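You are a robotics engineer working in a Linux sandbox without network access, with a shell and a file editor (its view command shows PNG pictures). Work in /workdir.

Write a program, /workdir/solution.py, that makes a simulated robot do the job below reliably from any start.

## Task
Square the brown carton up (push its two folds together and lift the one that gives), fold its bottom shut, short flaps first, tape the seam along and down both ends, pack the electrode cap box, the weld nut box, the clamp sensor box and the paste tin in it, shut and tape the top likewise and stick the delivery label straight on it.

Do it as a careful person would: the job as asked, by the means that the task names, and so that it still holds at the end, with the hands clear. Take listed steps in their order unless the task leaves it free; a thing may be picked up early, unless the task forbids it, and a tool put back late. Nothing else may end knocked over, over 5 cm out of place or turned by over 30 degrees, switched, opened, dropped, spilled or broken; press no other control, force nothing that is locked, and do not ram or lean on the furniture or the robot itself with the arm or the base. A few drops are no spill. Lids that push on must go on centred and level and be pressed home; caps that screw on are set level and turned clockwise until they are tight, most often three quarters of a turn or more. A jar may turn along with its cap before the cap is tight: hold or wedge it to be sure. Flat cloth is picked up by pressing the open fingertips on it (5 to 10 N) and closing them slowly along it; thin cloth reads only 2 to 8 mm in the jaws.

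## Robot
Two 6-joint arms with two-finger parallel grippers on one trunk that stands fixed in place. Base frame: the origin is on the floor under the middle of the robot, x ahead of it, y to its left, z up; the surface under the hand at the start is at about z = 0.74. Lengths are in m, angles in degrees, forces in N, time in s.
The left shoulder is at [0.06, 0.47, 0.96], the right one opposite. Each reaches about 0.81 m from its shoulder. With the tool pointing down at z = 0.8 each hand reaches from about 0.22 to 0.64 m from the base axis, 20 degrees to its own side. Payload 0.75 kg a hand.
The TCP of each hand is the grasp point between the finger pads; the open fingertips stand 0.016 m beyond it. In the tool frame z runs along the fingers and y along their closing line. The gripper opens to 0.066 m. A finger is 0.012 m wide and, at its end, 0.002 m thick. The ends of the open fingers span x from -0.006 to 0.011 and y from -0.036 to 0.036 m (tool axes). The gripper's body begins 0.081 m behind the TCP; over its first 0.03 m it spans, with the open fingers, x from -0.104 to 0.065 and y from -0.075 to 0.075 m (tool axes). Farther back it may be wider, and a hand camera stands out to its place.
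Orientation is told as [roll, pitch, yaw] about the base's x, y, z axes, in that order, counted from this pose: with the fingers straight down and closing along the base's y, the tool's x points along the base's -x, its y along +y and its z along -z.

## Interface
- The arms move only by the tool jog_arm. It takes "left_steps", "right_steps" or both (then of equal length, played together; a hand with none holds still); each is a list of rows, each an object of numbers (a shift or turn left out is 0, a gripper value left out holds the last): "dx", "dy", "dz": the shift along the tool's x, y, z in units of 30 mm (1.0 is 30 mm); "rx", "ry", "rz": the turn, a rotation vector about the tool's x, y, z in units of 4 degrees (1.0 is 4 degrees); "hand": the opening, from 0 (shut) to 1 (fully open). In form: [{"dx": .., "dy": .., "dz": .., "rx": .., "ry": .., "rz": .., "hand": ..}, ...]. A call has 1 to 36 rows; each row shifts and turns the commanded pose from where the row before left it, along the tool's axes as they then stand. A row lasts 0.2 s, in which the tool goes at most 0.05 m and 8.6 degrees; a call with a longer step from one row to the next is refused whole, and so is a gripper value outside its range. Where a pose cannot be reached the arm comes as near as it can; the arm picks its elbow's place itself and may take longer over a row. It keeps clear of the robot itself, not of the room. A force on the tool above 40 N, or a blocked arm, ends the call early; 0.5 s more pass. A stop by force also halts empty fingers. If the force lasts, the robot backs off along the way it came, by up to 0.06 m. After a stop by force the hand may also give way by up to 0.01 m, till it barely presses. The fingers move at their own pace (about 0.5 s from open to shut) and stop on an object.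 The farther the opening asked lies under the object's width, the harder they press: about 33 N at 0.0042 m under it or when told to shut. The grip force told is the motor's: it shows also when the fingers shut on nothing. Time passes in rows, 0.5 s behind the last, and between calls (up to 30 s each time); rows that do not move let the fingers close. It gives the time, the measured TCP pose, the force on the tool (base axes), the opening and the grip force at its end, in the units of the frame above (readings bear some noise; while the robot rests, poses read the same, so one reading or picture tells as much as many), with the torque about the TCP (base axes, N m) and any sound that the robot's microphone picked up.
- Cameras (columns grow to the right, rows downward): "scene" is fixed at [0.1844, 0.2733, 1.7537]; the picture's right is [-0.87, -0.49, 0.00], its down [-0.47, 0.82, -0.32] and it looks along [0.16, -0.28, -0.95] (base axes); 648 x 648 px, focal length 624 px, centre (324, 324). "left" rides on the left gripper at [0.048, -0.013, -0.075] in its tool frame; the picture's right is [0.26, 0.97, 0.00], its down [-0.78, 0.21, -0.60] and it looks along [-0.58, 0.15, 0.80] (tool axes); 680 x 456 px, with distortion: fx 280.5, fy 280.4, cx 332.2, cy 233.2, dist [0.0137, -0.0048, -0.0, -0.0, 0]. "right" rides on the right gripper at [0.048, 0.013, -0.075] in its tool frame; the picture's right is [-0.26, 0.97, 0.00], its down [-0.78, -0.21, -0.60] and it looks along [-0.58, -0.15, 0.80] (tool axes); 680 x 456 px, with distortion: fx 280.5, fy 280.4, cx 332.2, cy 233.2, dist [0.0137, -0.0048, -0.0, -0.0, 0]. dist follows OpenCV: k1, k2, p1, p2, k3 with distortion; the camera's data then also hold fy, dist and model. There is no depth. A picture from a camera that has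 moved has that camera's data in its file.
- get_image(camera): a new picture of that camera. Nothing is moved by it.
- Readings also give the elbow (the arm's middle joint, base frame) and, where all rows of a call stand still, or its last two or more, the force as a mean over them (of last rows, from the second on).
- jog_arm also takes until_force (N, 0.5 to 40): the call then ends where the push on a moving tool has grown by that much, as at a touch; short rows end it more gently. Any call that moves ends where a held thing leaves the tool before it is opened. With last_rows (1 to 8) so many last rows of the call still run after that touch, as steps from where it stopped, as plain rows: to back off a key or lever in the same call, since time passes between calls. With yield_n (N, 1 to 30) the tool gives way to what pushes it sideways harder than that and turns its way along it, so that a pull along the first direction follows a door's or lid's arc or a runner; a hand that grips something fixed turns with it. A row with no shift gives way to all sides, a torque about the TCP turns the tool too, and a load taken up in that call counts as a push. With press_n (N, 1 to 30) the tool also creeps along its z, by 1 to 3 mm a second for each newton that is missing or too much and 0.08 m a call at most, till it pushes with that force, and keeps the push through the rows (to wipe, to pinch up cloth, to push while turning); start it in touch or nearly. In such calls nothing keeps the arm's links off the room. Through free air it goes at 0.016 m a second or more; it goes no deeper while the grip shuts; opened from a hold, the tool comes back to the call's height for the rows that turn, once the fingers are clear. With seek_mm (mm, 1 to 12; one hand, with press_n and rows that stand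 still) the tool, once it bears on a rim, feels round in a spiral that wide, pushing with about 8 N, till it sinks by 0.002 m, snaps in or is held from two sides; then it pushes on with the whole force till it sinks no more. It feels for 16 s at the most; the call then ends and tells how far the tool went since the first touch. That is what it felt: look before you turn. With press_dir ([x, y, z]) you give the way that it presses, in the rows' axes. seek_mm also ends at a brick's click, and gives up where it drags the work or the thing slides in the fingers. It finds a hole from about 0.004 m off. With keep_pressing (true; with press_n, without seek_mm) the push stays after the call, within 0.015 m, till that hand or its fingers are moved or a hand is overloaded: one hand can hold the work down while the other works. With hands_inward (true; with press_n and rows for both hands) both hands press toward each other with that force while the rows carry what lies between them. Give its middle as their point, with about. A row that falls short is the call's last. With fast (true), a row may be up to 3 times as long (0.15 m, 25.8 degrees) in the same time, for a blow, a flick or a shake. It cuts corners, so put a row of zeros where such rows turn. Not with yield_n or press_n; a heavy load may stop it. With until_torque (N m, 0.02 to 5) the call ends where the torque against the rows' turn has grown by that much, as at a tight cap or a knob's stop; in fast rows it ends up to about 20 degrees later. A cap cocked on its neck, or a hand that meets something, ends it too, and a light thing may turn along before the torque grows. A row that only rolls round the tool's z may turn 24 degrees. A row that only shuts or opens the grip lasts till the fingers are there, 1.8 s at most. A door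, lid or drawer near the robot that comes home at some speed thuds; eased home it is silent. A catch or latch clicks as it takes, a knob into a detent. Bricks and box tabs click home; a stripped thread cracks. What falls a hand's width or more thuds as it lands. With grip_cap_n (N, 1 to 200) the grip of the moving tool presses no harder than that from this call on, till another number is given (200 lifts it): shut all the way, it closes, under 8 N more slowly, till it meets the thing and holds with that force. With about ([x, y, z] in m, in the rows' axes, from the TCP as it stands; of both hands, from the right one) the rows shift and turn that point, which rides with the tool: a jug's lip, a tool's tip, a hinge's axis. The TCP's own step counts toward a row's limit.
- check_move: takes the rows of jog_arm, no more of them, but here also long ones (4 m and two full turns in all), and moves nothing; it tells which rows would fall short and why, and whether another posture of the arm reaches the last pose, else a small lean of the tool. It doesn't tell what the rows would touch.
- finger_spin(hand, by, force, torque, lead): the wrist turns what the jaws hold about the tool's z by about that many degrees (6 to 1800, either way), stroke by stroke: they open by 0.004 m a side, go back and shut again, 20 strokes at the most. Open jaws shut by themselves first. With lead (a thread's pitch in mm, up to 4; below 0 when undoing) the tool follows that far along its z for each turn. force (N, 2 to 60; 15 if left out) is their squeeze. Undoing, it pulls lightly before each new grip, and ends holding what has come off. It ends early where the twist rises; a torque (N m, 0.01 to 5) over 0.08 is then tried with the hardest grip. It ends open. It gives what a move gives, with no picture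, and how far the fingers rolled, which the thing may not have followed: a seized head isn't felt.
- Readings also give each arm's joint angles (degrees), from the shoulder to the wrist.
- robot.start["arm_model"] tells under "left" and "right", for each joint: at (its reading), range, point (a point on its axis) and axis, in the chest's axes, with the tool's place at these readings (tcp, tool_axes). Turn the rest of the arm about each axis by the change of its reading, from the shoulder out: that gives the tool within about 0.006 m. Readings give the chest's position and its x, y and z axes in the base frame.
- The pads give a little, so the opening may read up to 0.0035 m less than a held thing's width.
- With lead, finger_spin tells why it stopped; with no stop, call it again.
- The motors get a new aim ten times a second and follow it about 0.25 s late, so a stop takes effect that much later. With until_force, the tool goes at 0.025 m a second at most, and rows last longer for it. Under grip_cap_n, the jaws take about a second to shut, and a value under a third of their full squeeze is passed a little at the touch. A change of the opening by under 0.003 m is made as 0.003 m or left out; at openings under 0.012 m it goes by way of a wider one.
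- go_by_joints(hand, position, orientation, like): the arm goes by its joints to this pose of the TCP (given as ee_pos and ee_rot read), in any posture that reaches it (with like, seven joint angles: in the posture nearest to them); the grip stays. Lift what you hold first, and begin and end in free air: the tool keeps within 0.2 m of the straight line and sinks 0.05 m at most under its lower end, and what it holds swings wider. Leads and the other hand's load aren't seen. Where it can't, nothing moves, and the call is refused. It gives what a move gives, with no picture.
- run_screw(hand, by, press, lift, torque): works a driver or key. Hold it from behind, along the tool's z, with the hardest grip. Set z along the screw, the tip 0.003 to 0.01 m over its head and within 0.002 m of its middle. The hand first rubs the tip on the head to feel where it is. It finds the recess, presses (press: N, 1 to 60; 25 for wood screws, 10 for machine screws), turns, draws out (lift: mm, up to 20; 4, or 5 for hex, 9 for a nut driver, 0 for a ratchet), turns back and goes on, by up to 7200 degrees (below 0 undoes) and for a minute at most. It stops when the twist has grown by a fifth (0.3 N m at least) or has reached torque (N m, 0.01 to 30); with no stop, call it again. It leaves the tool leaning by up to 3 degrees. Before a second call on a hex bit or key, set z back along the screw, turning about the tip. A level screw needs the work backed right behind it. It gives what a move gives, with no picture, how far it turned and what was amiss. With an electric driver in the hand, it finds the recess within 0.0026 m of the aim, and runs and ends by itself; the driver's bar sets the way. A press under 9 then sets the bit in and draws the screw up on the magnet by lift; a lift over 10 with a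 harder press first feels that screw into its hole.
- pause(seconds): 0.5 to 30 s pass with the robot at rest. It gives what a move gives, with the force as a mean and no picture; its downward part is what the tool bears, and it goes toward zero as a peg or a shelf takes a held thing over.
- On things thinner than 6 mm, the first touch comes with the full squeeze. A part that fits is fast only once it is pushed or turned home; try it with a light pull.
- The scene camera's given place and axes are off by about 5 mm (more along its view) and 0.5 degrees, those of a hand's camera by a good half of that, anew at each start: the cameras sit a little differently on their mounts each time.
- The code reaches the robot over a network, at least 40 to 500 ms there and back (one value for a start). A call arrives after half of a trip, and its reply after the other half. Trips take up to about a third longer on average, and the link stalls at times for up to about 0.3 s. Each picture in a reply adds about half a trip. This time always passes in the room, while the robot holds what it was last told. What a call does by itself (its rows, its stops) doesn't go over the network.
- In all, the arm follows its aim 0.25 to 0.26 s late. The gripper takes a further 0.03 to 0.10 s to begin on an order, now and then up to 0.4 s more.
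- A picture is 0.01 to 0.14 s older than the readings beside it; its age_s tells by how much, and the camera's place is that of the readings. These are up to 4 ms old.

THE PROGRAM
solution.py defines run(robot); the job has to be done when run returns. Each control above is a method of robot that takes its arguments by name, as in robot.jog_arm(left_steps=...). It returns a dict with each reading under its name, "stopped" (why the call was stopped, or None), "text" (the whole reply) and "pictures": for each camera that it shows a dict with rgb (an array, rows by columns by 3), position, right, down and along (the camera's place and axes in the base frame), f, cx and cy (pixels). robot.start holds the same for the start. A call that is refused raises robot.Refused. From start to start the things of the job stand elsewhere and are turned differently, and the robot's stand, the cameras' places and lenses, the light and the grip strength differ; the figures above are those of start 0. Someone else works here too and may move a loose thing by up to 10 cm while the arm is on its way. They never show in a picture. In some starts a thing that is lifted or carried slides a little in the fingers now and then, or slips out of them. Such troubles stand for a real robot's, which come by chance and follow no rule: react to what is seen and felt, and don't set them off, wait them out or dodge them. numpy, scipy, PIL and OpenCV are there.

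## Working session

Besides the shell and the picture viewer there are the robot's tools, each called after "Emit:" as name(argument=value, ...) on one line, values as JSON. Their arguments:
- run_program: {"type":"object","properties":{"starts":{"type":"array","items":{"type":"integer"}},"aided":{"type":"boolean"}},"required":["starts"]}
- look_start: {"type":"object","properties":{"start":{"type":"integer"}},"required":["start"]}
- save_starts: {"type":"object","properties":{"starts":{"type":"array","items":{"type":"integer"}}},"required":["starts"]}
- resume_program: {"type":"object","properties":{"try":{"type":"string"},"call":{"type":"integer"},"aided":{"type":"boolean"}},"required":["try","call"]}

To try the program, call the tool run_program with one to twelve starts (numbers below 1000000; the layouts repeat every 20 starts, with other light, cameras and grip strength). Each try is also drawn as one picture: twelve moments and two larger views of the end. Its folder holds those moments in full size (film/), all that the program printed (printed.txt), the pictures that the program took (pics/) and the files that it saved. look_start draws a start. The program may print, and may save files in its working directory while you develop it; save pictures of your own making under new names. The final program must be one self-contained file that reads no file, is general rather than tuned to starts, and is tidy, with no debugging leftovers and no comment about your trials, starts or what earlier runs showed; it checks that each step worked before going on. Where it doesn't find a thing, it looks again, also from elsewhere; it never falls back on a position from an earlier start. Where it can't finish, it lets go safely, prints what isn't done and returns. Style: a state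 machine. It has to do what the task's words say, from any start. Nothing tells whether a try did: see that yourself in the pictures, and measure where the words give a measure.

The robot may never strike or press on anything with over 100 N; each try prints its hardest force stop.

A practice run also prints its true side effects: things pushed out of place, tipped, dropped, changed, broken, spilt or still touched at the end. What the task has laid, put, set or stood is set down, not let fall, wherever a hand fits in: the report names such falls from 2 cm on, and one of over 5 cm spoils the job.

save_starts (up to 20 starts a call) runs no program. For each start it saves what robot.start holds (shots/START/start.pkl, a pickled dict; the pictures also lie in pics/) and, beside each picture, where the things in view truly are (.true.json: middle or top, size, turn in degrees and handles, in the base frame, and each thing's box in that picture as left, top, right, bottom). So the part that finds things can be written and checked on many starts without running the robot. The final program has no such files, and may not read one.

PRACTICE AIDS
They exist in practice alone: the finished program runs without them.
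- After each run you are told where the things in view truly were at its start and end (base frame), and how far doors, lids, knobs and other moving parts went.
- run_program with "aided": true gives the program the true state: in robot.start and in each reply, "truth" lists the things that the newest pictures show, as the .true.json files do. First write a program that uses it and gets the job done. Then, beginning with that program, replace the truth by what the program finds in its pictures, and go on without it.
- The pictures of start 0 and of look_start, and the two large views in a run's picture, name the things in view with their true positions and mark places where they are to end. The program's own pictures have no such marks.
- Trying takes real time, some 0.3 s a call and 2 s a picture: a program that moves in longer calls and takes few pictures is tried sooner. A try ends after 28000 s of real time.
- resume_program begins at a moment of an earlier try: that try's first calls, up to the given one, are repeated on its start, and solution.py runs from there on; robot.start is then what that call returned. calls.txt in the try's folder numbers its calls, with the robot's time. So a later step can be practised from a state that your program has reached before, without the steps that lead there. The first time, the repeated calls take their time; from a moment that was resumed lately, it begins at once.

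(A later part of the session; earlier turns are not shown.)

```bash
cd /workdir; cat src/20_arms.py
```

```text
# ---------------------------------------------------------------- arms

UPPER_ARM, FOREARM, HAND = vec(0.06, 0, 0.3), 0.3, 0.2
JOINT_RANGE = np.array([[-165, 165], [-98, 67], [17, 173], [-168, 168], [-98, 112], [-168, 168]], float)
FRICTION = vec(0.11, 0.12, 0.36, 0.22, 0.22, 0.16)
FRICTION_PER_NM = vec(0, 0.08, 0, 0, 0, 0)
SAG_PER_NM = vec(0, 0.18, 0.06, 0.7, 0.3, 0.8)
GIVE_PER_NM = vec(0.85, 0.22, 0.25, 1.0, 0.8, 1.0)
FARTHEST_AIM = 0.048


def shoulder(side):
    return vec(0.06, -0.47 * SIDES[side], 0.96)


def chain(side, q):
    """Tool pose, and a point on each joint's axis with that axis."""
    s = SIDES[side]
    base = turn(s * q[0] * Z)
    upper = base @ turn(q[1] * Y)
    fore = base @ turn((q[1] + q[2]) * Y)
    elbow = shoulder(side) + upper @ UPPER_ARM
    wrist = elbow + FOREARM * fore[:, 2]
    rolled = fore @ turn(s * q[3] * Z)
    R = rolled @ turn(q[4] * Y) @ turn(s * q[5] * Z)
    points = np.array([shoulder(side), shoulder(side), elbow, wrist, wrist, wrist])
    axes = np.array([s * Z, base[:, 1], base[:, 1], s * fore[:, 2], rolled[:, 1], s * R[:, 2]])
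    return Pose(wrist + HAND * R[:, 2], R), points, axes


def forward(side, q):
    return chain(side, q)[0]


def postures(side, pose):
    """The joint angles that give a tool pose, whatever their ranges: with the wrist bent down, and bent up."""
    s = SIDES[side]
    w = pose.p - HAND * pose.R[:, 2] - shoulder(side)
    a, b = norm(UPPER_ARM), FOREARM
    cosine = (w @ w - a * a - b * b) / (2 * a * b)
    if abs(cosine) > 1:
        return []
    bend, crank = np.degrees(np.arccos(cosine)), heading(UPPER_ARM[[2, 0]])
    lean = heading((w[2], np.hypot(w[0], w[1]))) - heading((a + b * cosine, b * sind(bend))) - crank
    M = (turn(heading(w) * Z) @ turn((lean + bend + crank) * Y)).T @ pose.R
    pitch = np.degrees(np.arccos(np.clip(M[2, 2], -1, 1)))
    roll, spin = heading(M[:2, 2]), heading((-M[2, 0], M[2, 1]))
    return [vec(s * heading(w), lean, bend + crank, s * wrap(roll + flip), sign * pitch, s * wrap(spin + flip))
            for flip, sign in ((0, 1), (180, -1))]


def inverse(side, pose, near=None):
    """Joint angles for a tool pose (nearest to `near`, else with the wrist bent down), or None."""
    q = min(postures(side, pose), key=lambda q: -q[4] if near is None else np.abs(q - near).sum(), default=None)
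    return q if q is not None and np.all(q >= JOINT_RANGE[:, 0]) and np.all(q <= JOINT_RANGE[:, 1]) else None


class Load:
    """A thing in a hand: the tool's pose in its axes, its width there, and its solids, centre of mass and working point."""

    def __init__(self, thing, grip, width, solids, mass=0.0, centre=(0, 0, 0), point=None):
        self.thing, self.grip, self.width, self.mass = thing, grip, width, mass
        held = grip.inverse()
        self.solids, self.centre = [solid.moved(held) for solid in solids], held(centre)
        self.point = FINGERTIP if point is None else held(point)
        self.skin = np.vstack([np.zeros((0, 3))] + [solid.skin(0.02) for solid in self.solids])


NOTHING = Load(None, Pose(), 0, [])


def weight_torques(side, q, load):
    """The torque of the arm's and its load's weight about each joint."""
    tool, points, axes = chain(side, q)
    masses = [(2, 0.8, (points[1] + points[2]) / 2), (3, 0.9, (points[2] + points[3]) / 2),
              (6, 0.75, tool(-0.015, 0, -0.105)), (6, load.mass, tool(load.centre))]
    torques = np.zeros(6)
    for joints, mass, centre in masses:
        arm = centre - points[:joints]
        torques[:joints] += 9.81 * mass * (axes[:joints, 1] * arm[:, 0] - axes[:joints, 0] * arm[:, 1])
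    return torques


def push_torques(side, q, force, point):
    """The joint torques with which the tool's `point` pushes with `force`."""
    tool, points, axes = chain(side, q)
    return np.cross(axes, tool(point) - points) @ force


def comfort(q):
    """At least 1 where the joints are well inside their ranges and the arm is not stretched out."""
    return min((q - JOINT_RANGE[:, 0]).min(), (JOINT_RANGE[:, 1] - q).min(), q[2] - 42, abs(q[4]) - 2) / 12


class Key:
    """A moment on a hand's way: the tool's pose, its opening (None holds it) and the force that it pushes with.

    `pace` is how far the tool may go in one row on its way there.
    """

    def __init__(self, pose, opening=None, push=(0, 0, 0), pace=0.015):
        self.pose, self.opening, self.push, self.pace = pose, opening, np.array(push, float), pace

    def rows_to(self, key, point):
        distance, angle = (self.pose @ Pose(point)).gap(key.pose @ Pose(point))
        shutting = 0 if None in (self.opening, key.opening) else abs(key.opening - self.opening)
        return int(np.ceil(max(distance / key.pace, angle / 5, norm(key.push - self.push) / 4, shutting / 0.008, 1) - 1e-6))

    def toward(self, key, part, point):
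        pose = (self.pose @ Pose(point)).toward(key.pose @ Pose(point), part) @ Pose(-point)
        opening = key.opening if None in (self.opening, key.opening) else self.opening + part * (key.opening - self.opening)
        return Key(pose, opening, self.push + part * (key.push - self.push))


def filled_in(keys):
    """The keys, with more of them between those that lie far apart."""
    full = keys[:1]
    for a, b in zip(keys, keys[1:]):
        distance, angle = a.pose.gap(b.pose)
        count = int(max(distance / 0.035, angle / 16)) + 1
        full += [a.toward(b, i / count, FINGERTIP) for i in range(1, count + 1)]
    return full


class Arm:
    """One arm. Its poses are true ones: the joints' zero errors, sag and friction are allowed for."""

    def __init__(self, side):
        self.side = side
        self.zero, self.shift = np.zeros(6), np.zeros(3)
        self.load = NOTHING

    def recalibrate(self, zero, shift):
        self.q = self.q + zero - self.zero
        self.zero, self.shift = zero, shift

    def read(self, reply):
        self.angles = np.delete(np.array(reply[self.side + "_joint angles"], float), 2)
        self.width, self.force = float(reply[self.side + "_width"]), vec(*reply[self.side + "_wrist_force"])

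    def at(self, q):
        return forward(self.side, q) + self.shift

    def reach(self, pose, near=None):
        return inverse(self.side, pose + -self.shift, near)

    @property
    def pose(self):
        return self.at(self.angles + self.zero)

    @property
    def goal(self):
        return self.at(self.q)

    @property
    def key(self):
        return Key(self.goal, self.opening, self.push, 0.004)

    def idle(self):
        return self.load is NOTHING and not self.push.any()

    def has_lost_load(self):
        return self.width < self.load.width - 0.008

    def take_measured(self):
        """The robot has set its command so that the arm stays where it is; that command is only roughly known."""
        self.lead, self.push, self.opening, self.adrift = np.zeros(6), np.zeros(3), None, True
        self.q = self.angles + self.zero
        self.sent = forward(self.side, self.angles - 0.65 * SAG_PER_NM * weight_torques(self.side, self.q, NOTHING))

    def command_for(self, q):
        """Step the goal to q; gives the joint angles to ask for so that the arm gets there."""
        self.lead = np.clip(self.lead + (q - self.q) / 0.2, -1, 1)
        self.q = q
        torques = weight_torques(self.side, q, self.load)
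        friction = FRICTION + FRICTION_PER_NM * np.abs(torques)
        give = GIVE_PER_NM * push_torques(self.side, q, self.push, self.load.point)
        if give.any():
            give *= min(1, FARTHEST_AIM / max(norm(forward(self.side, q + give).p - forward(self.side, q).p), 1e-6))
        return q - self.zero - SAG_PER_NM * torques + self.lead * friction + give

    def row_to(self, pose, opening):
        """The row of jog_arm that takes the command on to this pose."""
        step, self.sent = self.sent.inverse() @ pose, pose
        row = dict(zip(("dx", "dy", "dz", "rx", "ry", "rz"), np.r_[step.p / 0.03, rotvec(step.R) / 4].tolist()))
        if opening is not None:
            self.opening, row["hand"] = opening, float(np.clip(opening / FULL_OPENING, 0, 1))
        return row

    def frames(self, q):
        tool, points, axes = chain(self.side, q)
        return tool + self.shift, Pose(points[3] + self.shift, axes_zy(points[3] - points[2], axes[4]))

    def solids(self, q=None, width=None):
        tool, forearm = self.frames(self.q if q is None else q)
        parts = hand_solids(self.width if width is None else width) + self.load.solids
        return [part.moved(tool) for part in parts] + [FOREARM_PART.moved(forearm)]

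    def clearance(self, q, crowd, width):
        """How far the arm is from the crowd; without a width, the fingers and what they hold do not count."""
        tool, forearm = self.frames(q)
        hand = WRIST_SKIN if width is None else np.vstack([hand_skin(width), self.load.skin])
        return min(crowd.distance(tool(hand)), crowd.distance(forearm(FOREARM_SKIN)))

    def line(self, start, keys):
        """Joint angles for a row of keys, or None where the arm cannot follow them."""
        path = [start]
        for key in keys:
            path.append(self.reach(key.pose, path[-1]))
            if path[-1] is None or np.abs(path[-1] - path[-2]).max() > 100:
                return None
        return path[1:]

    def rehearse(self, keys, clear, touched, bar=-np.inf):
        """How well the arm would get through the keys (1 at best, below 0 if not at all), and its joint path.

        It is to keep off the crowd `clear`; only its fingers may touch the crowd `touched`.
        Ways that do no better than `bar` are not followed up.
        """
        best = (-np.inf, None)
        if not all(postures(self.side, key.pose + -self.shift) for key in keys):
            return best
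        keys = filled_in(keys)
        for first in postures(self.side, keys[0].pose + -self.shift):
            path = self.line(first, keys)
            if path:
                merit, width = min(1, *map(comfort, path)) - 0.1 * (first[4] < 0), self.width
                for q, key in zip(path, keys):
                    width = width if key.opening is None else key.opening
                    if merit > max(bar, best[0]):
                        merit = min(merit, self.clearance(q, clear, width) / 0.02, self.clearance(q, touched, None) / 0.015)
                best = max(best, (merit, path), key=lambda found: found[0])
        return best


def other(side):
    return "left" if side == "right" else "right"


def joint_steps(side, start, end, step, swing):
    """Even steps of the joints, in each of which the tool goes and turns no more than so much."""
    samples = [forward(side, q) for q in np.linspace(start, end, 7)]
    count = max(6 * max(d / step, a / swing) for d, a in (a.gap(b) for a, b in zip(samples, samples[1:])))
    count = max(count, np.abs(end - start).max() / (1.6 * swing), 1)
    return list(np.linspace(start, end, int(np.ceil(count)) + 1)[1:])


def find_route(arm, end, crowd, width, margin):
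    """Joint angles, from where the arm is to `end`, between which it moves clear of the crowd."""
    side, start = arm.side, arm.q
    ends = [(forward(side, q)(FINGERTIP), arm.clearance(q, crowd, width)) for q in (start, end)]

    def free(a, b):
        steps = joint_steps(side, a, b, 0.015, 5.0)
        for q in steps[::-4] + steps:
            tip = forward(side, q)(FINGERTIP)
            needed = min(margin, *(gap - 0.003 + 0.1 * norm(tip - at) for at, gap in ends))
            if arm.clearance(q, crowd, width) < needed:
                return False
        return True

    if free(start, end):
        return [start, end]
    chance = np.random.default_rng(0)

    def aside(q):
        for _ in range(20):
            pose = forward(side, q)
            shift = chance.uniform(0, 0.12) * Z - chance.uniform(0, 0.08) * pose.R[:, 2] + chance.normal(0, 0.03, 3)
            found = inverse(side, pose + shift, q)
            if found is not None:
                return found
        return q - chance.uniform(3, 15) * np.eye(6)[1]

    def cost(route):
        return sum(norm((b - a) * (1, 1, 1, 0.4, 0.4, 0.25)) for a, b in zip(route, route[1:]))

    for stops in (1, 2, 3):
        routes = [[start] + [aside(start + (end - start) * part) for part in parts] + [end]
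                  for parts in np.sort(np.clip(chance.uniform(-0.4, 1.4, (40 * stops, stops)), 0, 1))]
        for route in sorted(routes, key=cost):
            if all(free(a, b) for a, b in zip(route, route[1:])):
                return route
    raise NoWay(f"the {side} arm finds no free way")


class Arms:
    """Both arms, moved together through jog_arm."""

    def __init__(self, robot):
        self.robot = robot
        self.left, self.right = Arm("left"), Arm("right")
        self.sounds = Counter()
        self.note(robot.start)
        self.left.take_measured()
        self.right.take_measured()

    def __getitem__(self, side):
        return getattr(self, side)

    def note(self, reply):
        self.left.read(reply)
        self.right.read(reply)
        self.sounds.update(re.findall(r"\w+", " ".join(re.findall(r"heard:(.*)", reply.get("text", "")))))

    def anchor(self, side, q):
        """Send a free arm by its joints to a goal near by, so that later steps count from a known place."""
        arm = self[side]
        q = arm.command_for(q)
        arm.sent, arm.adrift = forward(side, q), False
        self.move(self.robot.go_by_joints, hand=side, position=arm.sent.p.tolist(),
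                  orientation=to_euler(arm.sent.R).tolist(), like=np.insert(q, 2, 0).tolist())

    def move(self, control, **arguments):
        """Call a control, and see that the move has run to its end with nothing lost."""
        try:
            reply = control(**arguments)
        except self.robot.Refused as refusal:
            reply = dict(self.robot.pause(seconds=0.5), stopped=f"refused: {refusal}")
        self.note(reply)
        if reply["stopped"]:
            self.left.take_measured()
            self.right.take_measured()
            raise Stopped(reply["stopped"])
        for side in SIDES:
            self[side].adrift |= f"{side} hand out of reach" in reply["text"]
            if self[side].has_lost_load():
                raise Failed(f"the {self[side].load.thing} has slipped out of the {side} hand")

    def play(self, paths):
        """Run equally long paths of joint angles, each with an opening and a push."""
        standing = {side: (self[side].q, self[side].opening, self[side].push) for side in SIDES}
        rows, owners = {side: [] for side in paths}, []
        for index, moments in enumerate(zip(*paths.values())):
            targets, count = {}, 1
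            for side, (q, _, push) in zip(paths, moments):
                arm = self[side]
                arm.push, swing = push, np.abs(q - arm.q).max()
                targets[side] = forward(side, arm.command_for(q))
                distance, angle = arm.sent.gap(targets[side])
                count = max(count, distance / 0.048, angle / 8.3, swing / 12.5)
            for left in range(int(np.ceil(count)), 0, -1):
                owners.append(index)
                for side, (_, opening, _) in zip(paths, moments):
                    rows[side].append(self[side].row_to(self[side].sent.toward(targets[side], 1 / left), opening))
        for first in range(0, len(owners), 36):
            try:
                self.move(self.robot.jog_arm, **{side + "_steps": rows[side][first:first + 36] for side in paths})
            except Stopped as stop:
                brushed = re.search(r"row (\d+) \((left|right) hand\): the held thing left", str(stop))
                if not brushed or self[brushed[2]].load is not NOTHING:
                    raise
                index = owners[min(first + int(brushed[1]), len(owners)) - 1]
                return self.play({side: paths.get(side, [standing[side]] * (owners[-1] + 1))[index:] for side in SIDES})

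    def follow(self, **tracks):
        """Move one hand or both, in step, straight from key to key."""
        between = {side: [] for side in tracks}
        at = {side: self[side].key for side in tracks}
        for keys in zip(*tracks.values()):
            count = max(at[side].rows_to(key, self[side].load.point) for side, key in zip(tracks, keys))
            for side, key in zip(tracks, keys):
                between[side] += [at[side].toward(key, i / count, self[side].load.point) for i in range(1, count + 1)]
                at[side] = key
        paths = {side: self[side].line(self[side].q, keys) for side, keys in between.items()}
        if None in paths.values():
            raise Failed("an arm cannot follow its path")
        self.play({side: [(q, key.opening, key.push) for q, key in zip(paths[side], between[side])] for side in tracks})

    def travel(self, side, end, things, opening=None, margin=0.025):
        """A free move to joint angles, round the things and the other arm."""
        arm = self[side]
        crowd = Crowd(things + FURNITURE + self[other(side)].solids())
        if arm.clearance(end, crowd, arm.width if opening is None else opening) < 0:
            raise NoWay(f"there is no room where the {side} hand is to go")
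        narrow = arm.width if opening is None else min(arm.width, opening)
        stops = find_route(arm, end, crowd, narrow, margin)
        path = [arm.q] * (1 + int((arm.width - narrow) / 0.04))
        for a, b in zip(stops, stops[1:]):
            if arm.load is NOTHING:
                path += joint_steps(side, a, b, 0.04, 7.5)
            else:
                path += [a + (b - a) * sind(angle) ** 2 for angle in np.linspace(0, 90, 3 + len(joint_steps(side, a, b, 0.02, 4)))]
        narrowing = opening if narrow == opening else None
        moments = [(q, narrowing, 0 * Z) for q in path] + [(end, opening, 0 * Z)] * 2 * (narrowing != opening)
        legs = [list(leg) for _, leg in groupby(moments, lambda moment: moment[0][4] > 0)]
        for leg, onward in zip(legs, legs[1:]):
            # Rows cannot tell the arm how to pass through a straight wrist; it does that by its joints.
            onward[:] = [moment for moment in onward if abs(moment[0][4]) > 8] or onward[-1:]
            self.play({side: leg[:1] + [moment for moment in leg[1:] if abs(moment[0][4]) > 8]})
            self.anchor(side, onward[0][0])
        self.play({side: legs[-1]})
        if arm.adrift or norm(arm.pose.p - arm.goal.p) > 0.009 or np.abs(arm.angles + arm.zero - end).max() > 10:
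            self.anchor(side, end)

    def sink(self, side, depth, step):
        """Lower a hand step by step, by `depth` at the most; tells whether it is held up."""
        arm = self[side]
        start, free, lag = arm.goal, arm.force[2], max((arm.pose.p - arm.goal.p)[2], 0)
        for down in np.arange(step, depth + step / 2, step):
            self.follow(**{side: [Key(start + -down * Z)]})
            if (arm.pose.p - arm.goal.p)[2] > lag + 0.002 or arm.force[2] > free + 10:
                return True
        return False

    def grip(self, side, opening):
        self[side].opening = opening
        self.move(self.robot.jog_arm, **{side + "_steps": [{"hand": float(np.clip(opening / FULL_OPENING, 0, 1))}]})

    def wait(self, seconds):
        self.note(self.robot.pause(seconds=seconds))
```

```bash
cd /workdir; for s in 13 14 6 11 0 9; do echo "--- $s"; grep -n -E "grip (ok|NO)|FAILED" -B2 runs/102_start$s/log.txt | grep -E "grip|enter r|FAILED" | cut -c1-200 | tail -14; done; echo; for s in 2 4 8 10 15 12; do grep -h "grip ok" runs/102_start$s/log.txt; done
```

```text
--- 13
29:   FAILED #95 the fold does not give ['square']
87-   #219 enter r 0.9 (-50,60)
89:   #225 t464 grip ok [-7,-2,3] [-0.1 43.1  0.2]
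90:   FAILED #225 the tape gun has slid in the hand ['tape']
99-   #244 enter r 0.9 (-50,60)
101:   #250 t517 grip ok [-6,-1,4] [-0.3 43.6  0.4]
102:   FAILED #250 the tape gun has slid in the hand ['tape']
111-   #269 enter r 0.9 (-50,60)
113:   #275 t570 grip ok [-7,-1,4] [-0.3 43.5  0.3]
114:   FAILED #275 the tape gun has slid in the hand ['tape']
123-   #294 enter r 0.9 (-50,60)
125:   #300 t623 grip ok [-8,-1,4] [-0.1 44.2  0.3]
126:   FAILED #300 the tape gun has slid in the hand ['tape']
--- 14
29:   FAILED #96 the fold does not give ['square']
40:   FAILED #118 the fold does not give ['square']
101-   #245 enter r 0.9 (-50,60)
103:   #251 t591 grip ok [-8,0,3] [ 0.  34.9  1. ]
104:   FAILED #251 the tape gun has slid in the hand ['tape']
113-   #270 enter r 0.9 (-50,60)
115:   #276 t650 grip ok [-8,0,4] [ 0.1 36.9  0.6]
116:   FAILED #276 the tape gun has slid in the hand ['tape']
125-   #295 enter r 0.9 (-50,60)
127:   #301 t711 grip ok [-14,-1,4] [-0.1 36.7  1.2]
128:   FAILED #301 the tape gun has slid in the hand ['tape']
137-   #320 enter r 0.9 (-50,60)
139:   #326 t772 grip ok [-9,0,4] [-0.5 37.5  0.5]
140:   FAILED #326 the tape gun has slid in the hand ['tape']
--- 6
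72:   #189 t409 grip ok [-3,-1,2] [-0.2 20.8 -0.5]
121:   FAILED #325 stopped in row 8 (left hand): the held thing left the tool; the commanded pose is now the measured one ['pack', 'move_item', 'take', 'g', 'shift', 'follow', 'play', 'move']
170-   #465 enter r 0.1 (-43,60)
172:   #471 t992 grip ok [-5,-1,5] [-0.3 27.4 -0.9]
173:   FAILED #471 the tape gun has slid in the hand ['tape']
182-   #490 enter r 0.1 (-43,60)
184:   #496 t1045 grip ok [-7,-1,4] [-0.2 27.8 -1.2]
185:   FAILED #496 the tape gun has slid in the hand ['tape']
194-   #515 enter r 0.1 (-43,60)
196:   #521 t1097 grip ok [-5,-1,5] [-0.5 28.3 -0.8]
197:   FAILED #521 the tape gun has slid in the hand ['tape']
206-   #540 enter r 0.1 (-43,60)
208:   #546 t1150 grip ok [-5,-1,4] [-0.2 25.6 -1.1]
209:   FAILED #546 the tape gun has slid in the hand ['tape']
--- 11
185-   #485 enter r 0.1 (-43,60)
187:   #491 t1007 grip ok [-5,-1,3] [-0.3 29.7 -2.4]
188:   FAILED #491 the tape gun has slid in the hand ['tape']
197-   #510 enter r 0.1 (-43,60)
199:   #516 t1060 grip ok [-4,-1,2] [-0.6 25.7 -2.6]
200:   FAILED #516 the tape gun has slid in the hand ['tape']
209-   #535 enter r 0.1 (-43,60)
211:   #541 t1113 grip ok [-3,-2,2] [-0.6 24.2 -2.4]
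212-   #541 enter r 0.6 (-50,52)
213:   FAILED #541 the right arm finds no free way ['tape', 'enter', 'enter', 'with_room', 'move', 'travel', 'find_route']
222-   #560 enter r 0.1 (-43,60)
224:   #566 t1171 grip ok [-2,-1,2] [-0.8 23.  -2.4]
225-   #566 enter r 0.6 (-50,52)
226:   FAILED #566 the right arm finds no free way ['tape', 'enter', 'enter', 'with_room', 'move', 'travel', 'find_route']
--- 0
66-   #166 enter r 0.9 (-50,60)
68:   #172 t373 grip ok [-4,-1,1] [ 0.8  2.5 -0.1]
156-   #436 enter r -inf None
157:   FAILED #436 the right hand cannot get at its work ['tape', 'enter', 'enter']
166-   #452 enter r -inf None
167:   FAILED #452 the right hand cannot get at its work ['tape', 'enter', 'enter']
176-   #468 enter r -inf None
177:   FAILED #468 the right hand cannot get at its work ['tape', 'enter', 'enter']
186-   #484 enter r -inf None
187:   FAILED #484 the right hand cannot get at its work ['tape', 'enter', 'enter']
--- 9
25:   FAILED #79 the fold does not give ['square']
36:   FAILED #98 the fold does not give ['square']
94-   #221 enter r 0.9 (-50,60)
96:   #227 t440 grip ok [-2,-2,-1] [ 0.2  0.1 -0.3]
132:   FAILED #313 refused: it found no way there; nothing moved ['pack', 'move_item', 'put', 'enter', 'enter', 'with_room', 'move', 'travel', 'anchor', 'move']
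190-   #500 enter r -inf None
191:   FAILED #500 the right hand cannot get at its work ['tape', 'enter', 'enter']
197:   FAILED #505 stopped in row 10 (right hand): the held thing left the tool; the commanded pose is now the measured one ['recover', 'put_gun', 'g', 'follow', 'follow', 'play', 'move']
204:   FAILED #520 the tape gun is not to be seen ['fetch_gun', 'take_gun', 'look_round']
211:   FAILED #530 the tape gun is not to be seen ['fetch_gun', 'take_gun', 'look_round']
218:   FAILED #540 the tape gun is not to be seen ['fetch_gun', 'take_gun', 'look_round']
225:   FAILED #550 the tape gun is not to be seen ['fetch_gun', 'take_gun', 'look_round']

   #193 t401 grip ok [-2,-1,3] [ 0.2  0.1 -0.6]
   #487 t1010 grip ok [-1,-2,3] [ 0.2 -0.3 -0.6]
   #543 t1129 grip ok [-1,-2,3] [-0.  -0.  -0.6]
   #599 t1250 grip ok [-1,-2,3] [ 0.4 -0.4 -0.7]
   #655 t1370 grip ok [-1,-1,2] [ 0.2  0.5 -0.7]
   #192 t408 grip ok [-2,-1,0] [0.4 3.2 0.5]
   #475 t981 grip ok [-3,-2,3] [ 0.4  3.7 -0.1]
   #190 t426 grip ok [4,-2,0] [ 0.6  1.3 -0. ]
   #500 t1092 grip ok [2,-1,-2] [0.7 1.2 0.3]
   #219 t536 grip ok [-2,-2,1] [ 0.2  7.4 -0. ]
   #248 t624 grip ok [-1,-2,1] [ 0.   3.2 -0. ]
   #502 t1248 grip ok [1,-1,1] [-0.4  3.3  0.1]
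   #198 t442 grip ok [1,-1,-6] [ 0.7  1.2 -0.3]
   #464 t1032 grip ok [-2,-1,-2] [ 0.2  1.5 -0.2]
   #178 t382 grip ok [0,-2,-1] [-0.2  2.8  0.4]
```

```bash
cd /workdir; cat src/16_things.py; cat src/50_ways.py
```

```text
# ---------------------------------------------------------------- the other things' shapes

class Item:
    """A thing to pack. `pose` is that of its middle, with x along its length; None once it is packed."""

    def __init__(self, name, colour, size, slot):
        self.name, self.colour, self.size, self.slot = name, colour, vec(*size), vec(*slot)
        self.round = size[0] == size[1]
        self.pose = None

    def __str__(self):
        return self.name

    def resting(self, place):
        return level((*place[:2], TABLE + self.size[2] / 2), place[2])

    def solid(self, pose=None):
        return Solid(pose or self.pose, self.size)

    def grips(self, tilts):
        """Poses of the tool, in the item's axes, that take it across its width."""
        point = (max(self.size[2] - 0.01, 0.024) - self.size[2] / 2) * Z
        return [Pose(point, turn(spin * Z) @ turn(pitch * Y) @ turn(roll * X) @ DOWN)
                for pitch, roll in tilts for spin in range(0, 360, 30 if self.round else 180)]

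    def label(self, place):
        """The white label on its top."""
        top = self.resting(place) + Z * self.size[2] / 2
        return [drum(top.p, 0.0265, 0)[::2] if self.round else Solid(top, self.size * (0.9, 0.735, 0)).corners()]


def packing_list():
    """The items, each with its corner of the carton as signs of x and y."""
    return [Item("electrode cap box", "orange", (0.088, 0.04, 0.028), (1, -1)),
            Item("weld nut box", "green", (0.07, 0.048, 0.038), (1, 1)),
            Item("clamp sensor box", "blue", (0.095, 0.045, 0.034), (-1, 1)),
            Item("paste tin", "yellow", (0.056, 0.056, 0.037), (-1, -1))]


# The tape gun's axes: x from the middle of its handle to its head, z up as it lies on its side.
GUN_PARTS = [span((-0.06, 0.08), (-0.014, 0.014), (-0.018, 0.018)), span((0.17, 0.246), (-0.045, 0.0), (-0.028, 0.028)),
             *(Solid(level((0.127, 0.026, 0), angle), (0.1, 0.041, 0.052)) for angle in (0, 45, 90, 135))]
GUN_MASS, GUN_CENTRE = 0.4, vec(0.113, 0.01, 0)
ROLLER, ROLLER_RADIUS = vec(0.233, -0.0314, 0), 0.012
GUN_GRIP, GUN_GRIP_REVERSED = (Pose((0.05, 0, 0.005), turn(yaw * Z) @ DOWN) for yaw in (180, 0))


def gun_resting(place):
    return level((*place[:2], TABLE + 0.029), place[2])


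def gun_pieces(pose, whole_roll=False):
    """Its red handle, and its roll of tape or only the red hub of that."""
    roll = drum((0.127, 0.0265, 0), 0.0533, 0.048) if whole_roll else drum((0.127, 0.0265, 0.027), 0.0363, 0)[::2]
    red = [span((-0.06, 0.0675), (-0.0102, 0.0102), (-0.015, 0.015)), span((0.055, 0.0675), (-0.0102, 0.0102), (-0.026, 0))]
    return [pose(piece) for piece in (*(part.corners() for part in red), roll)]


# The label's axes: x along it, from the end that hangs over the feeder's edge.
LABEL_SIZE, FEEDER_HEIGHT = vec(0.114, 0.076, 0), 0.075
LABEL_PINCH = vec(-0.04, 0, 0)
FEEDER = span((-0.035, 0.087), (-0.061, 0.061), (-FEEDER_HEIGHT, 0))


def label_resting(place):
    return level((*place[:2], TABLE + FEEDER_HEIGHT), place[2])


LEAFLET_WIDTH, LEAFLET_HEIGHT, LEAFLET_LEAN = 0.42, 0.306, 30.0
BACK_WALL = span((0.76, 0.9), (-1, 1), (TABLE, 1.6))


# ---------------------------------------------------------------- the hands' ways

SKIMMING, LAST_STRETCH = 0.0015, 0.015


def leaning(side, tilt, spin=0.0):
    """Tool axes that point `tilt` degrees from straight down toward the other arm, closing along x till spun."""
    s = SIDES[side]
    return axes_zx((0, s * sind(tilt), -cosd(tilt)), vec(0, -s * cosd(tilt), -sind(tilt))) @ turn(spin * Z)


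def opening_way(side, carton, goal, slant, along, lean=40, rise=0.006):
    """Come down to the table beside a fold of the lying carton; squeeze the folds; lift the right one; swing it up.

    A flat carton gives only to a push right at its creases, so the fingertips bear there, the right one `rise` over
    the table, and it is opened half way. Else the right finger bears with its flank, and the underside is dragged to `goal`.
    """
    tip = vec(0.0025 + 0.0085 * np.sign(slant), 0, 0.016)
    start, underside = carton.spread, carton.underside() @ Pose(0.003 * Y)

    def key(angle, force, gap=0.0, height=None, down=0, pace=0.008):
        frame = underside if carton.is_flat() else underside.toward(goal, np.interp(angle, (max(start, 37), max(start + 1, 75)), (0, 1)))
        upper = vec(along, -LENGTH / 2 - WIDTH * cosd(angle), CARD + WIDTH * sind(angle))
        lower = vec(along, LENGTH / 2, CARD)
        if side == "left":
            point, force = vec(along, LENGTH / 2 + 0.005 + 0.3 * gap, SKIMMING + np.interp(angle, (30, 40), (0, 0.003))), min(force, 14)
            R = from_euler((np.interp(angle, (60, 90), (-lean, -42)), 0, np.interp(angle, (45, 80), (slant, 0))))
        elif carton.is_flat():
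            point, R, down = upper - (0, 0.002 + gap, CARD + WIDTH * sind(start) - rise), from_euler((35, 0, -slant)), 0
        else:
            point, R, down = upper - (0, 0.004 + gap, 0.01), from_euler((10 - 0.15 * angle, -slant, 0)), 0
        point[2] = point[2] if height is None else height
        return Key(frame @ tool_at(point, R, tip), 0, frame.R @ (SIDES[side] * force * unit(lower - upper) - down * Z), pace)

    over = 0.07 + WIDTH * sind(start) * (side == "right")
    lowest = SKIMMING if side == "left" or carton.is_flat() else None
    arrive = [key(start, 0, 0.02, over), key(start, 0, 0.017, lowest and 0.012, pace=0.012), key(start, 0, 0.017, lowest, pace=0.003)]
    squeeze = [key(start, 0, 0.017, lowest and 0.009), key(start, 0, 0.012, down=3, pace=0.004), key(start, 0, down=3, pace=0.004),
               key(start, 10, down=3)] + [key(start, 16, down=3)] * 2 * carton.is_flat()
    forces = {6: 16, 9: 18, 12: 16, 16: 13, 22: 11, 30: 8, 37: 6, 45: 5, 55: 4, 65: 4, 75: 3, 83: 3, 90: 3}
    lift = [key(angle, force, down=3, pace=0.003 if angle < 15 else 0.006) for angle, force in forces.items() if start < angle <= 30]
    swing = [key(angle, force) for angle, force in forces.items() if max(start, 30) < angle <= (45 if carton.is_flat() else 90)]
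    leave = [key(30, 4), key(20, 0), key(20, 0, 0.03, 0.01 if side == "left" else None), key(20, 0, 0.03, over + 0.02)]
    return [arrive, squeeze, lift, swing] + [leave] * carton.is_flat()


def creasing_way(underside, slant, along, farthest=135):
    """The right hand bears on the lying carton's upper right fold; it rocks that past square, so that it stays square."""
    def key(angle, press, off=0.0):
        radial = vec(0, -cosd(angle), sind(angle))
        fold = vec(along, -LENGTH / 2 - 0.002 - off, 0.0055 + off) + WIDTH * radial
        return Key(underside @ tool_at(fold, from_euler((-30, -slant, 0)), vec(0.0025, 0.005, 0.0013)), 0, -press * underside.R @ radial, 0.008)

    return [[key(93, 0), key(96, 5)], [key(angle, 5) for angle in np.linspace(105, farthest, 4)],
            [key(angle, 0) for angle in np.linspace(farthest, 88, 5)] + [key(88, 0, 0.03)]]


def carrying_way(side, start, end, contact, roll, spin):
    """Pinch the carton between its end walls, lift it, roll it about its length and set it down.

    `start` and `end` are the level poses of its middle, `contact` is where the hands bear, counted from
    there. The left hand is a pivot; the right one turns the carton with its two open fingers.
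    """
    s = SIDES[side]

    def key(middle, rolled=0.0, force=14.0, gap=0.002, pace=0.012):
        point = turn(rolled * Y) @ contact - s * (LENGTH / 2 + CARD / 2 + gap) * Y
        if side == "left" or not roll:
            R, opening = leaning(side, 50, spin), 0
        else:
            R, opening = turn((spin + rolled) * Y) @ leaning(side, 90 - 12 * cosd(spin + rolled)), 0.055
        return Key(middle @ tool_at(point, R), opening, s * force * middle.R[:, 1], pace)

    height = 0.95 if roll else start.p[2] + 0.025
    lifted, above = (Pose((*pose.p[:2], height), pose.R) for pose in (start, end))
    turning = lifted.toward(above, 0.5) if not roll else Pose((max(end.p[0], 0.36), *above.p[1:]), start.toward(end, 0.5).R)
    keys = [key(start, force=0, gap=0.025), key(start, force=0, pace=0.006), key(start), key(start), key(lifted)]
    keys += [key(turning, rolled) for rolled in np.linspace(0, roll, 1 + abs(roll) // 30)]
    return [keys + [key(above, roll), key(end + 0.012 * Z, roll), key(end + -0.001 * Z, roll, pace=0.005),
                    key(end, roll, 0), key(end, roll, 0, 0.025, 0.006)]]


def short_flap_way(side, carton, bearing):
    """Fold a short flap in with one finger, rolling the hand so that the other brings the front flap over it; draw out."""
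    s = SIDES[side]
    wall = carton.flap(1, side, 0) @ Pose(R=turn(s * 90 * Z))

    def key(angle, spin=0, opening=FULL_OPENING, gap=0.004, inward=0, down=0, out=0.0, pace=0.015):
        radius = np.interp(angle, (0, 90), (0.05, 0.035))
        tip = vec(-0.034, s * (radius * sind(angle) - gap * cosd(angle) - out), radius * cosd(angle) + gap * sind(angle) + 0.4 * out)
        pose = Pose(wall(tip), carton.pose.R @ turn(bearing * Z) @ leaning(side, 62, s * spin)) @ Pose((0, s * (opening / 2 + 0.001), -0.016))
        return Key(pose, opening, wall.R @ vec(0, s * inward, -down), pace)

    outside, inside = key(90, 90, gap=0.008, out=0.09, pace=0.01), key(90, 90, gap=0.008, pace=0.01)
    keys = [outside, inside]
    if not carton.short_flaps_in():
        keys = [key(0, gap=0.03), key(0, gap=0.008, pace=0.01)]
        keys += [key(angle, inward=np.interp(angle, (0, 42, 98), (0, 4, 0)), down=6 * angle / 98) for angle in range(7, 99, 7)]
        keys += [key(98, spin, gap=0.002, down=6) for spin in (30, 60)]
    keys += [key(98, 90, opening, gap=0.002, down=6) for opening in (FULL_OPENING, 0.022, 0.022)]
    return [keys, [key(98, 90, gap=0.002, down=4), inside, outside]]


def back_flap_way(carton, slant):
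    """The right hand comes round the back flap's edge; swings it most of the way down; slips off it."""
    def key(angle, opening, out=0.0, down=0):
        flap = carton.flap(1, "back", angle)
        ahead = cosd(slant) * flap.R[:, 1] - sind(slant) * flap.R[:, 2]
        return Key(Pose(flap(0, -0.115, 0.066) - out * ahead, axes_zy(ahead, flap.R[:, 0])), opening, -down * Z, 0.012)

    start = min(carton.flaps[2], 70)
    return [[key(start, 0.04, 0.05), key(start, 0.04)], [key(angle, 0, down=4) for angle in np.linspace(start, 75, 7)[1:]],
            [key(75, 0.012), key(75, 0.012), key(75, 0.012, 0.05)]]


def holding_way(carton, tilt):
    """The left hand presses both long flaps shut, with a finger on each."""
    return [[Key(tool_at(carton.pose(0, 0.085, HALF_HEIGHT + height), carton.pose.R @ leaning("left", tilt)), FULL_OPENING, -down * Z, 0.004)
             for height, down in ((0.035, 0), (0.002, 18))]]


def front_flap_way(carton, tilt):
    """One finger of the left hand swings the front flap down while the other comes over the back flap; both press them shut."""
    R = carton.pose.R @ leaning("left", tilt)

    def key(angle, gap=0.004, down=0):
        tip = carton.flap(1, "front", angle)(gap, -0.085, np.interp(angle, (35, 75), (0.068, 0.056)))
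        return Key(tool_at(tip, R, vec(0, -FULL_OPENING / 2 - 0.001, 0.016)), FULL_OPENING, -down * Z, 0.01)

    return [[key(30, 0.025)] + [key(angle, down=down) for angle, down in zip(np.linspace(30, 75, 7), np.linspace(1, 8, 7))],
            holding_way(carton, tilt)[0][1:]]


def steadying_way(carton, across, bearing, tilt):
    """The left hand bears on the end of a long flap, clear of the seam; with its flank, since a fingertip would dig in."""
    R = carton.pose.R @ turn(bearing * Z) @ leaning("left", tilt, -90)
    return [[Key(tool_at(carton.pose(across, 0.098, HALF_HEIGHT + height), R), 0, -down * Z, pace)
             for height, down, pace in ((0.03, 0, 0.01), (0.005, 0, 0.008), (0.005, 15, 0.008))]]


def taping_way(carton, grip, near, far):
    """The tape gun's way: up the right end; along the seam to the middle; on till it touches the left end; down that; away.

    `grip` is the tool's pose in the gun's axes, `near` and `far` are the gun's leans at the two ends. Going down, the
    roller is apt to dig in, so it bears lightly, and is eased off and pressed on again after each short stretch.
    """
    def key(y, z, lean, push=(0, 0), pace=0.008):
        gun = Pose(R=axes_zx(-X, vec(0, -sind(lean), -cosd(lean))))
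        return Key(carton.pose @ Pose((0, y, z)) @ gun @ Pose(-ROLLER) @ grip, None, carton.pose.R @ vec(0, *push), pace)

    end, top = HALF_LENGTH + ROLLER_RADIUS, HALF_HEIGHT + ROLLER_RADIUS
    stations = HALF_HEIGHT - vec(0.016, 0.029, 0.042, 0.055)
    low = stations[-1]
    rising = [key(-end - 0.03, low + 0.01, near), key(-end, low, near, pace=0.006), key(-end, low, near, (7, 0)),
              key(-end, top, near, (7, 3), 0.005), key(-end + 0.004, top + 0.01, near + 10, (4, 3), 0.004),
              key(-HALF_LENGTH + 0.01, top + 0.01, -15, (3, 0), 0.004)]
    along = [key(-HALF_LENGTH + 0.014, top, -5, (2, -9), 0.004), key(0, top, -5, (1, -9))]
    corner = [(HALF_LENGTH + 0.02 * cosd(angle), HALF_HEIGHT + 0.02 * sind(angle)) for angle in (75, 45, 15)]
    onward = [key(HALF_LENGTH - 0.008, top, -5, (1, -9))]
    onward += [key(y, z, lean, pace=0.004) for (y, z), lean in zip(corner, np.linspace(-5, far, 5)[1:4])]
    onward += [key(end + 0.01, stations[0], far, pace=0.005), key(end, stations[0], far, (-7, 0), 0.004)]
    down = []
    for above, below in zip(stations, stations[1:]):
        down += [key(end, above, far, (-2, 0)), key(end, below, far, (-3, 0), 0.004), key(end + 0.005, below, far, pace=0.004),
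                 key(end, below, far, (-7, 0), 0.003)]
    away = [key(end + 0.005, low, far), key(end + 0.035, low + 0.01, 45), key(end + 0.06, low + 0.05, 25),
            key(end + 0.06, top + 0.1, 0, pace=0.012)]
    return [rising, along, onward, down, away]


def lowering_way(pose, opening, height=0.08):
    """Come straight down to a pose."""
    return [[Key(pose + rise * Z, opening, pace=pace) for rise, pace in ((height, 0.015), (0.04, 0.012), (LAST_STRETCH, 0.005), (0, 0.005))]]


def packing_way(carton, item, grip, spin, lean):
    """Lower an item into its corner of the carton, with the hand leaning toward the middle."""
    across, along = item.slot
    _, width, height = item.size
    R = turn(-across * 19 * Y) @ turn(along * lean * X) @ turn(spin * Z)
    rest = vec(across * 0.039, along * 0.052, 2 * CARD - HALF_HEIGHT + (np.abs(R[2]) @ item.size) / 2)
    return [[Key(carton.pose @ Pose(rest * (inward, inward, 1) + rise * Z, R) @ grip, None, pace=pace)
             for inward, rise, pace in ((0.5, 0.21, 0.015), (0.85, 0.09, 0.012), (0.95, 0.045, 0.008), (1, LAST_STRETCH, 0.004), (1, 0, 0.004))]]


def label_grip(skew, flip):
    """The tool's pose in the label's axes as it pinches the label's near end by its faces."""
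    return tool_at(LABEL_PINCH, turn(skew * Z) @ axes_zy(X, flip * Z))


def tipped(label, pitch, shift=0 * Z):
    """The label's pose as its pinched end is shifted, and tipped so that its far end points down."""
    return label @ Pose(LABEL_PINCH + shift, turn(pitch * Y)) @ Pose(-LABEL_PINCH)


def peeling_way(label, grip, pitch):
    """Come round the label's overhanging end; peel it off the feeder."""
    pinch = tipped(label, pitch) @ grip
    return [[Key(pinch + -back * pinch.R[:, 2], 0.03, pace=pace) for back, pace in ((0.06, 0.015), (0.02, 0.01), (0, 0.004))],
            [Key(tipped(label, pitch, vec(ahead, 0, up)) @ grip, 0, pace=pace) for ahead, up, pace in ((0.017, 0.06, 0.004), (0.01, 0.11, 0.008))]]


def laying_way(place, grip, pitch):
    """Set the label's far end down and lower the rest round it; draw the fingers out from under it."""
    free = LABEL_SIZE[0] / 2 - LABEL_PINCH[0]

    def key(slope, up=0.0, back=0.0, opening=0.0, pace=0.004):
        return Key(tipped(place, pitch, vec(free * (1 - cosd(slope)) - back, 0, free * sind(slope) + up)) @ grip, opening, pace=pace)

    return [[key(pitch, 0.04)], [key(pitch, 0.01, pace=0.008)] + [key(slope) for slope in np.linspace(pitch, 4, 4)],
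            [key(4, 0.005, opening=0.012), key(4, 0.005, 0.035, 0.012, 0.003), key(4, 0.04, 0.08, 0.012, 0.01)]]


def dabbing_way(place, stations, opening, tilt, spin):
    """The right hand presses the label down at each station along it, and stays on the last."""
    R = place.R @ turn(90 * Z) @ leaning("right", tilt, spin)
    keys = [Key(tool_at(place(along, 0, height), R), opening, -down * Z, 0.006)
            for along in stations for height, down in ((0.008, 0), (0, 2), (0, 8), (0.002, 0), (0.008, 0))]
    return [[Key(keys[0].pose + 0.04 * Z, opening)] + keys[:-2], [Key(keys[-1].pose + 0.04 * Z, opening, pace=0.01)]]
```

```bash
cd /workdir; cat src/15_solids.py; sed -n 78,92p runs/102_start13/log.txt | cut -c1-260; grep -n "grasp_force" runs/102_start13/calls.txt | head -3; sed -n 215,226p runs/102_start13/calls.txt | cut -c1-200
```

```text
# ---------------------------------------------------------------- solids

class Solid:
    """A block with its middle and axes at `pose`."""

    def __init__(self, pose, size):
        self.pose = pose
        self.size = np.array(size, float)

    def moved(self, pose):
        return Solid(pose @ self.pose, self.size)

    def corners(self):
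        return self.pose(np.array([(x, y, z) for x in (-0.5, 0.5) for y in (-0.5, 0.5) for z in (-0.5, 0.5)]) * self.size)

    def skin(self, spacing):
        """Points spread over its faces."""
        ticks = [np.linspace(-0.5, 0.5, int(np.ceil(length / spacing)) + 1) for length in self.size]
        grid = np.stack(np.meshgrid(*ticks), -1).reshape(-1, 3)
        return self.pose(grid[np.abs(grid).max(1) > 0.499] * self.size)


def span(xs, ys, zs):
    low, high = np.sort([xs, ys, zs]).T
    return Solid(Pose((low + high) / 2), high - low)


def drum(middle, radius, height):
    """Points round both ends of an upright cylinder."""
    return np.array([(radius * cosd(a), radius * sind(a), z * height) for a in range(0, 360, 15) for z in (-0.5, 0.5)]) + middle


class Crowd:
    """Solids gathered for quick tests of distance."""

    def __init__(self, solids):
        self.middles = np.array([s.pose.p for s in solids]).reshape(-1, 3)
        self.axes = np.array([s.pose.R for s in solids]).reshape(-1, 3, 3)
        self.halves = np.array([s.size / 2 for s in solids]).reshape(-1, 1, 3)

    def distance(self, points, horizon=0.06):
        """The least distance from the points to a solid: below zero inside one, and `horizon` at the most."""
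        middle = points.mean(0)
        radius = np.linalg.norm(points - middle, axis=1).max()
        near = self.distances(middle[None], slice(None))[:, 0] < radius + horizon
        return min(horizon, float(self.distances(points, near).min())) if near.any() else horizon

    def distances(self, points, chosen):
        over = np.abs((points - self.middles[chosen, None]) @ self.axes[chosen]) - self.halves[chosen]
        return np.linalg.norm(np.maximum(over, 0), axis=2) + np.minimum(over.max(2), 0)


WRIST_PARTS = [span((-0.026, 0.026), (-0.075, 0.075), (-0.112, -0.081)),
               span((0.026, 0.066), (-0.03, 0.03), (-0.112, -0.078)),
               span((-0.107, -0.026), (-0.022, 0.022), (-0.13, -0.081)),
               span((-0.045, 0.035), (-0.036, 0.036), (-0.22, -0.112))]
WRIST_SKIN = np.vstack([part.skin(0.02) for part in WRIST_PARTS])
FINGER_SKIN = np.array([(x * (1 + 22 * back), y * (0.003 + 0.38 * back), 0.016 - back)
                        for back in np.linspace(0, 0.09, 8) for x in (-0.006, 0.009) for y in (0, 1)])
FOREARM_PART = span((-0.032, 0.032), (-0.036, 0.036), (-0.33, 0))
FOREARM_SKIN = FOREARM_PART.skin(0.04)
FURNITURE = [span((-0.5, 1.2), (-1.2, 1.2), (0.5, TABLE)), span((-0.5, 0.173), (-0.7, 0.7), (0.5, 0.843))]


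def hand_skin(width):
    finger = FINGER_SKIN + Y * width / 2
    return np.vstack([WRIST_SKIN, finger, finger * (1, -1, 1)])


def hand_solids(width):
    return WRIST_PARTS + [span((-0.012, 0.016), (-width / 2 - 0.014, width / 2 + 0.014), (-0.025, 0.016)),
                          span((-0.018, 0.026), (-width / 2 - 0.034, width / 2 + 0.034), (-0.081, -0.025))]


# ---------------------------------------------------------------- the carton's shape

LENGTH, WIDTH, HEIGHT, CARD = 0.24, 0.17, 0.101, 0.004
FLAT = 2.5
WALLS = ("front", "right", "back", "left")
HINGE = {"front": 0.0505, "back": 0.0505, "left": 0.047, "right": 0.047}
FLAP = {"front": 0.087, "back": 0.087, "left": 0.086, "right": 0.086}
HALF_LENGTH, HALF_WIDTH, HALF_HEIGHT = LENGTH / 2 + CARD, WIDTH / 2 + CARD, HEIGHT / 2 + CARD / 2


class Carton:
    """The carton on the table. In its own axes x runs across it, y along it and z through its two ends.

    `place` is (x, y, yaw) of its middle. Lying, its +z end faces the robot. `spread` is the angle between
    the front and the left wall: 0 when flat, 90 when square. `flaps` holds the angles of the flaps at the
    +z end, 0 when open and 90 when shut; `sealed` tells whether the other end is shut.
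    """

    def __init__(self, place, lying=False, spread=90.0, sealed=False, flaps=(0, 0, 0, 0)):
        self.place, self.lying, self.spread, self.sealed = np.array(place, float), lying, spread, sealed
        self.flaps = np.array(flaps, float)
        rise = CARD + WIDTH / 2 * sind(spread) if lying else HALF_HEIGHT if sealed else HINGE["front"] + FLAP["front"]
        self.middle = level((*place[:2], TABLE + rise), place[2])
        self.pose = self.middle @ Pose(R=turn(-90 * lying * Y))

    def changed(self, **changes):
        return Carton(**{name: changes.get(name, getattr(self, name)) for name in ("place", "lying", "spread", "sealed", "flaps")})

    def fold(self, name):
        """A fold between two walls, named by the wall that follows it."""
        across = WIDTH / 2 * vec(sind(self.spread), -cosd(self.spread), 0)
        x, y = {"front": (-1, 1), "right": (-1, -1), "back": (1, -1), "left": (1, 1)}[name]
        return x * across + y * LENGTH / 2 * Y

    def wall(self, name):
        """The middle of a wall; x points out of the carton."""
        start, end = self.fold(name), self.fold(WALLS[(WALLS.index(name) + 1) % 4])
        R = axes_zy(Z, end - start)
        return self.pose @ Pose((start + end) / 2 + R[:, 0] * CARD / 2, R)

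    def underside(self):
        """The level pose of the wall on which it lies."""
        return Pose((*self.wall("front").p[:2], TABLE), self.middle.R)

    def opened(self, underside, spread):
        """The carton as it would lie on that underside."""
        return self.changed(place=(*underside(0, -WIDTH / 2 * cosd(spread), 0)[:2], place_of(underside)[2]), spread=spread)

    def flap(self, end, name, angle=None):
        """The middle of a flap's crease; x points out of its outer face and z toward its free edge."""
        if angle is None:
            angle = self.flaps[WALLS.index(name)] if end > 0 else 90 * self.sealed
        return self.wall(name) @ Pose(R=np.diag([1.0, end, end])) @ Pose(HINGE[name] * Z, turn(-angle * Y))

    def label_place(self):
        """Where the label is to be: on the near long flap, along the seam."""
        return self.pose @ level((-0.041, 0, HALF_HEIGHT), -90)

    def is_flat(self):
        return bool(self.spread < 6)

    def short_flaps_in(self):
        return min(self.flaps[1], self.flaps[3]) > 68

    def solids(self):
        panels = []
        for name in WALLS:
            long = name in ("front", "back")
            panels.append(Solid(self.wall(name), (CARD, LENGTH if long else WIDTH, HEIGHT)))
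            panels += [Solid(self.flap(end, name) @ Pose(FLAP[name] / 2 * Z), (CARD, LENGTH if long else WIDTH - 0.006, FLAP[name]))
                       for end in (1, -1)]
        return panels

    def pieces(self):
        return [panel.corners() for panel in self.solids()]
    #203 f (358,-202,15.0) z876 sp87.9 b[69,90,78,89] [-3,2,17] [2,1,2]
    #205 f (358,-204,13.8) z877 sp88.1 b[77,90,82,89] [0,-4,12] [-2,3,-5]
    #207 f (361,-204,14.0) z876 sp88.0 b[90,90,90,90] [-6,9,26] [-2,1,-4]
   #210 t434 carton ok (362,-201,14.4) sp87 [95,90,94,90] | (361,-204,14.2) z876 sp87.9 b[90,90,90,90] t[-2,0,-1,0]
#210 t434 cpu20 pic81 == fetch_gun
   #213 t440 gun ok (341,-661,-0.9) [[0.333, -0.663, 0.769]]
   #213 enter r 1.0 (P[50,0,5][0,0,180],0)
   #216 t444 gun ok (340,-661,-0.8) [[0.333, -0.663, 0.769]]
#219 t452 cpu20 pic85 == tape
   #219 enter r 0.9 (-50,60)
   #225 t464 carton ok (362,-202,14.8) sp86 [89,86,89,90] | (362,-204,13.9) z876 sp88.0 b[90,90,90,90] t[-3,0,2,0]
   #225 t464 grip ok [-7,-2,3] [-0.1 43.1  0.2]
   FAILED #225 the tape gun has slid in the hand ['tape']
tape: the tape gun has slid in the hand
#225 t464 cpu21 pic88 == recover
215 444.7 s get_image
216 444.9 s get_image
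217 448.4 s jog_arm
218 449.5 s jog_arm
219 452.7 s jog_arm
220 457.7 s jog_arm
221 458.9 s go_by_joints
222 464.1 s jog_arm
223 464.3 s get_image
224 464.6 s get_image
225 464.8 s get_image
226 466.4 s jog_arm
```

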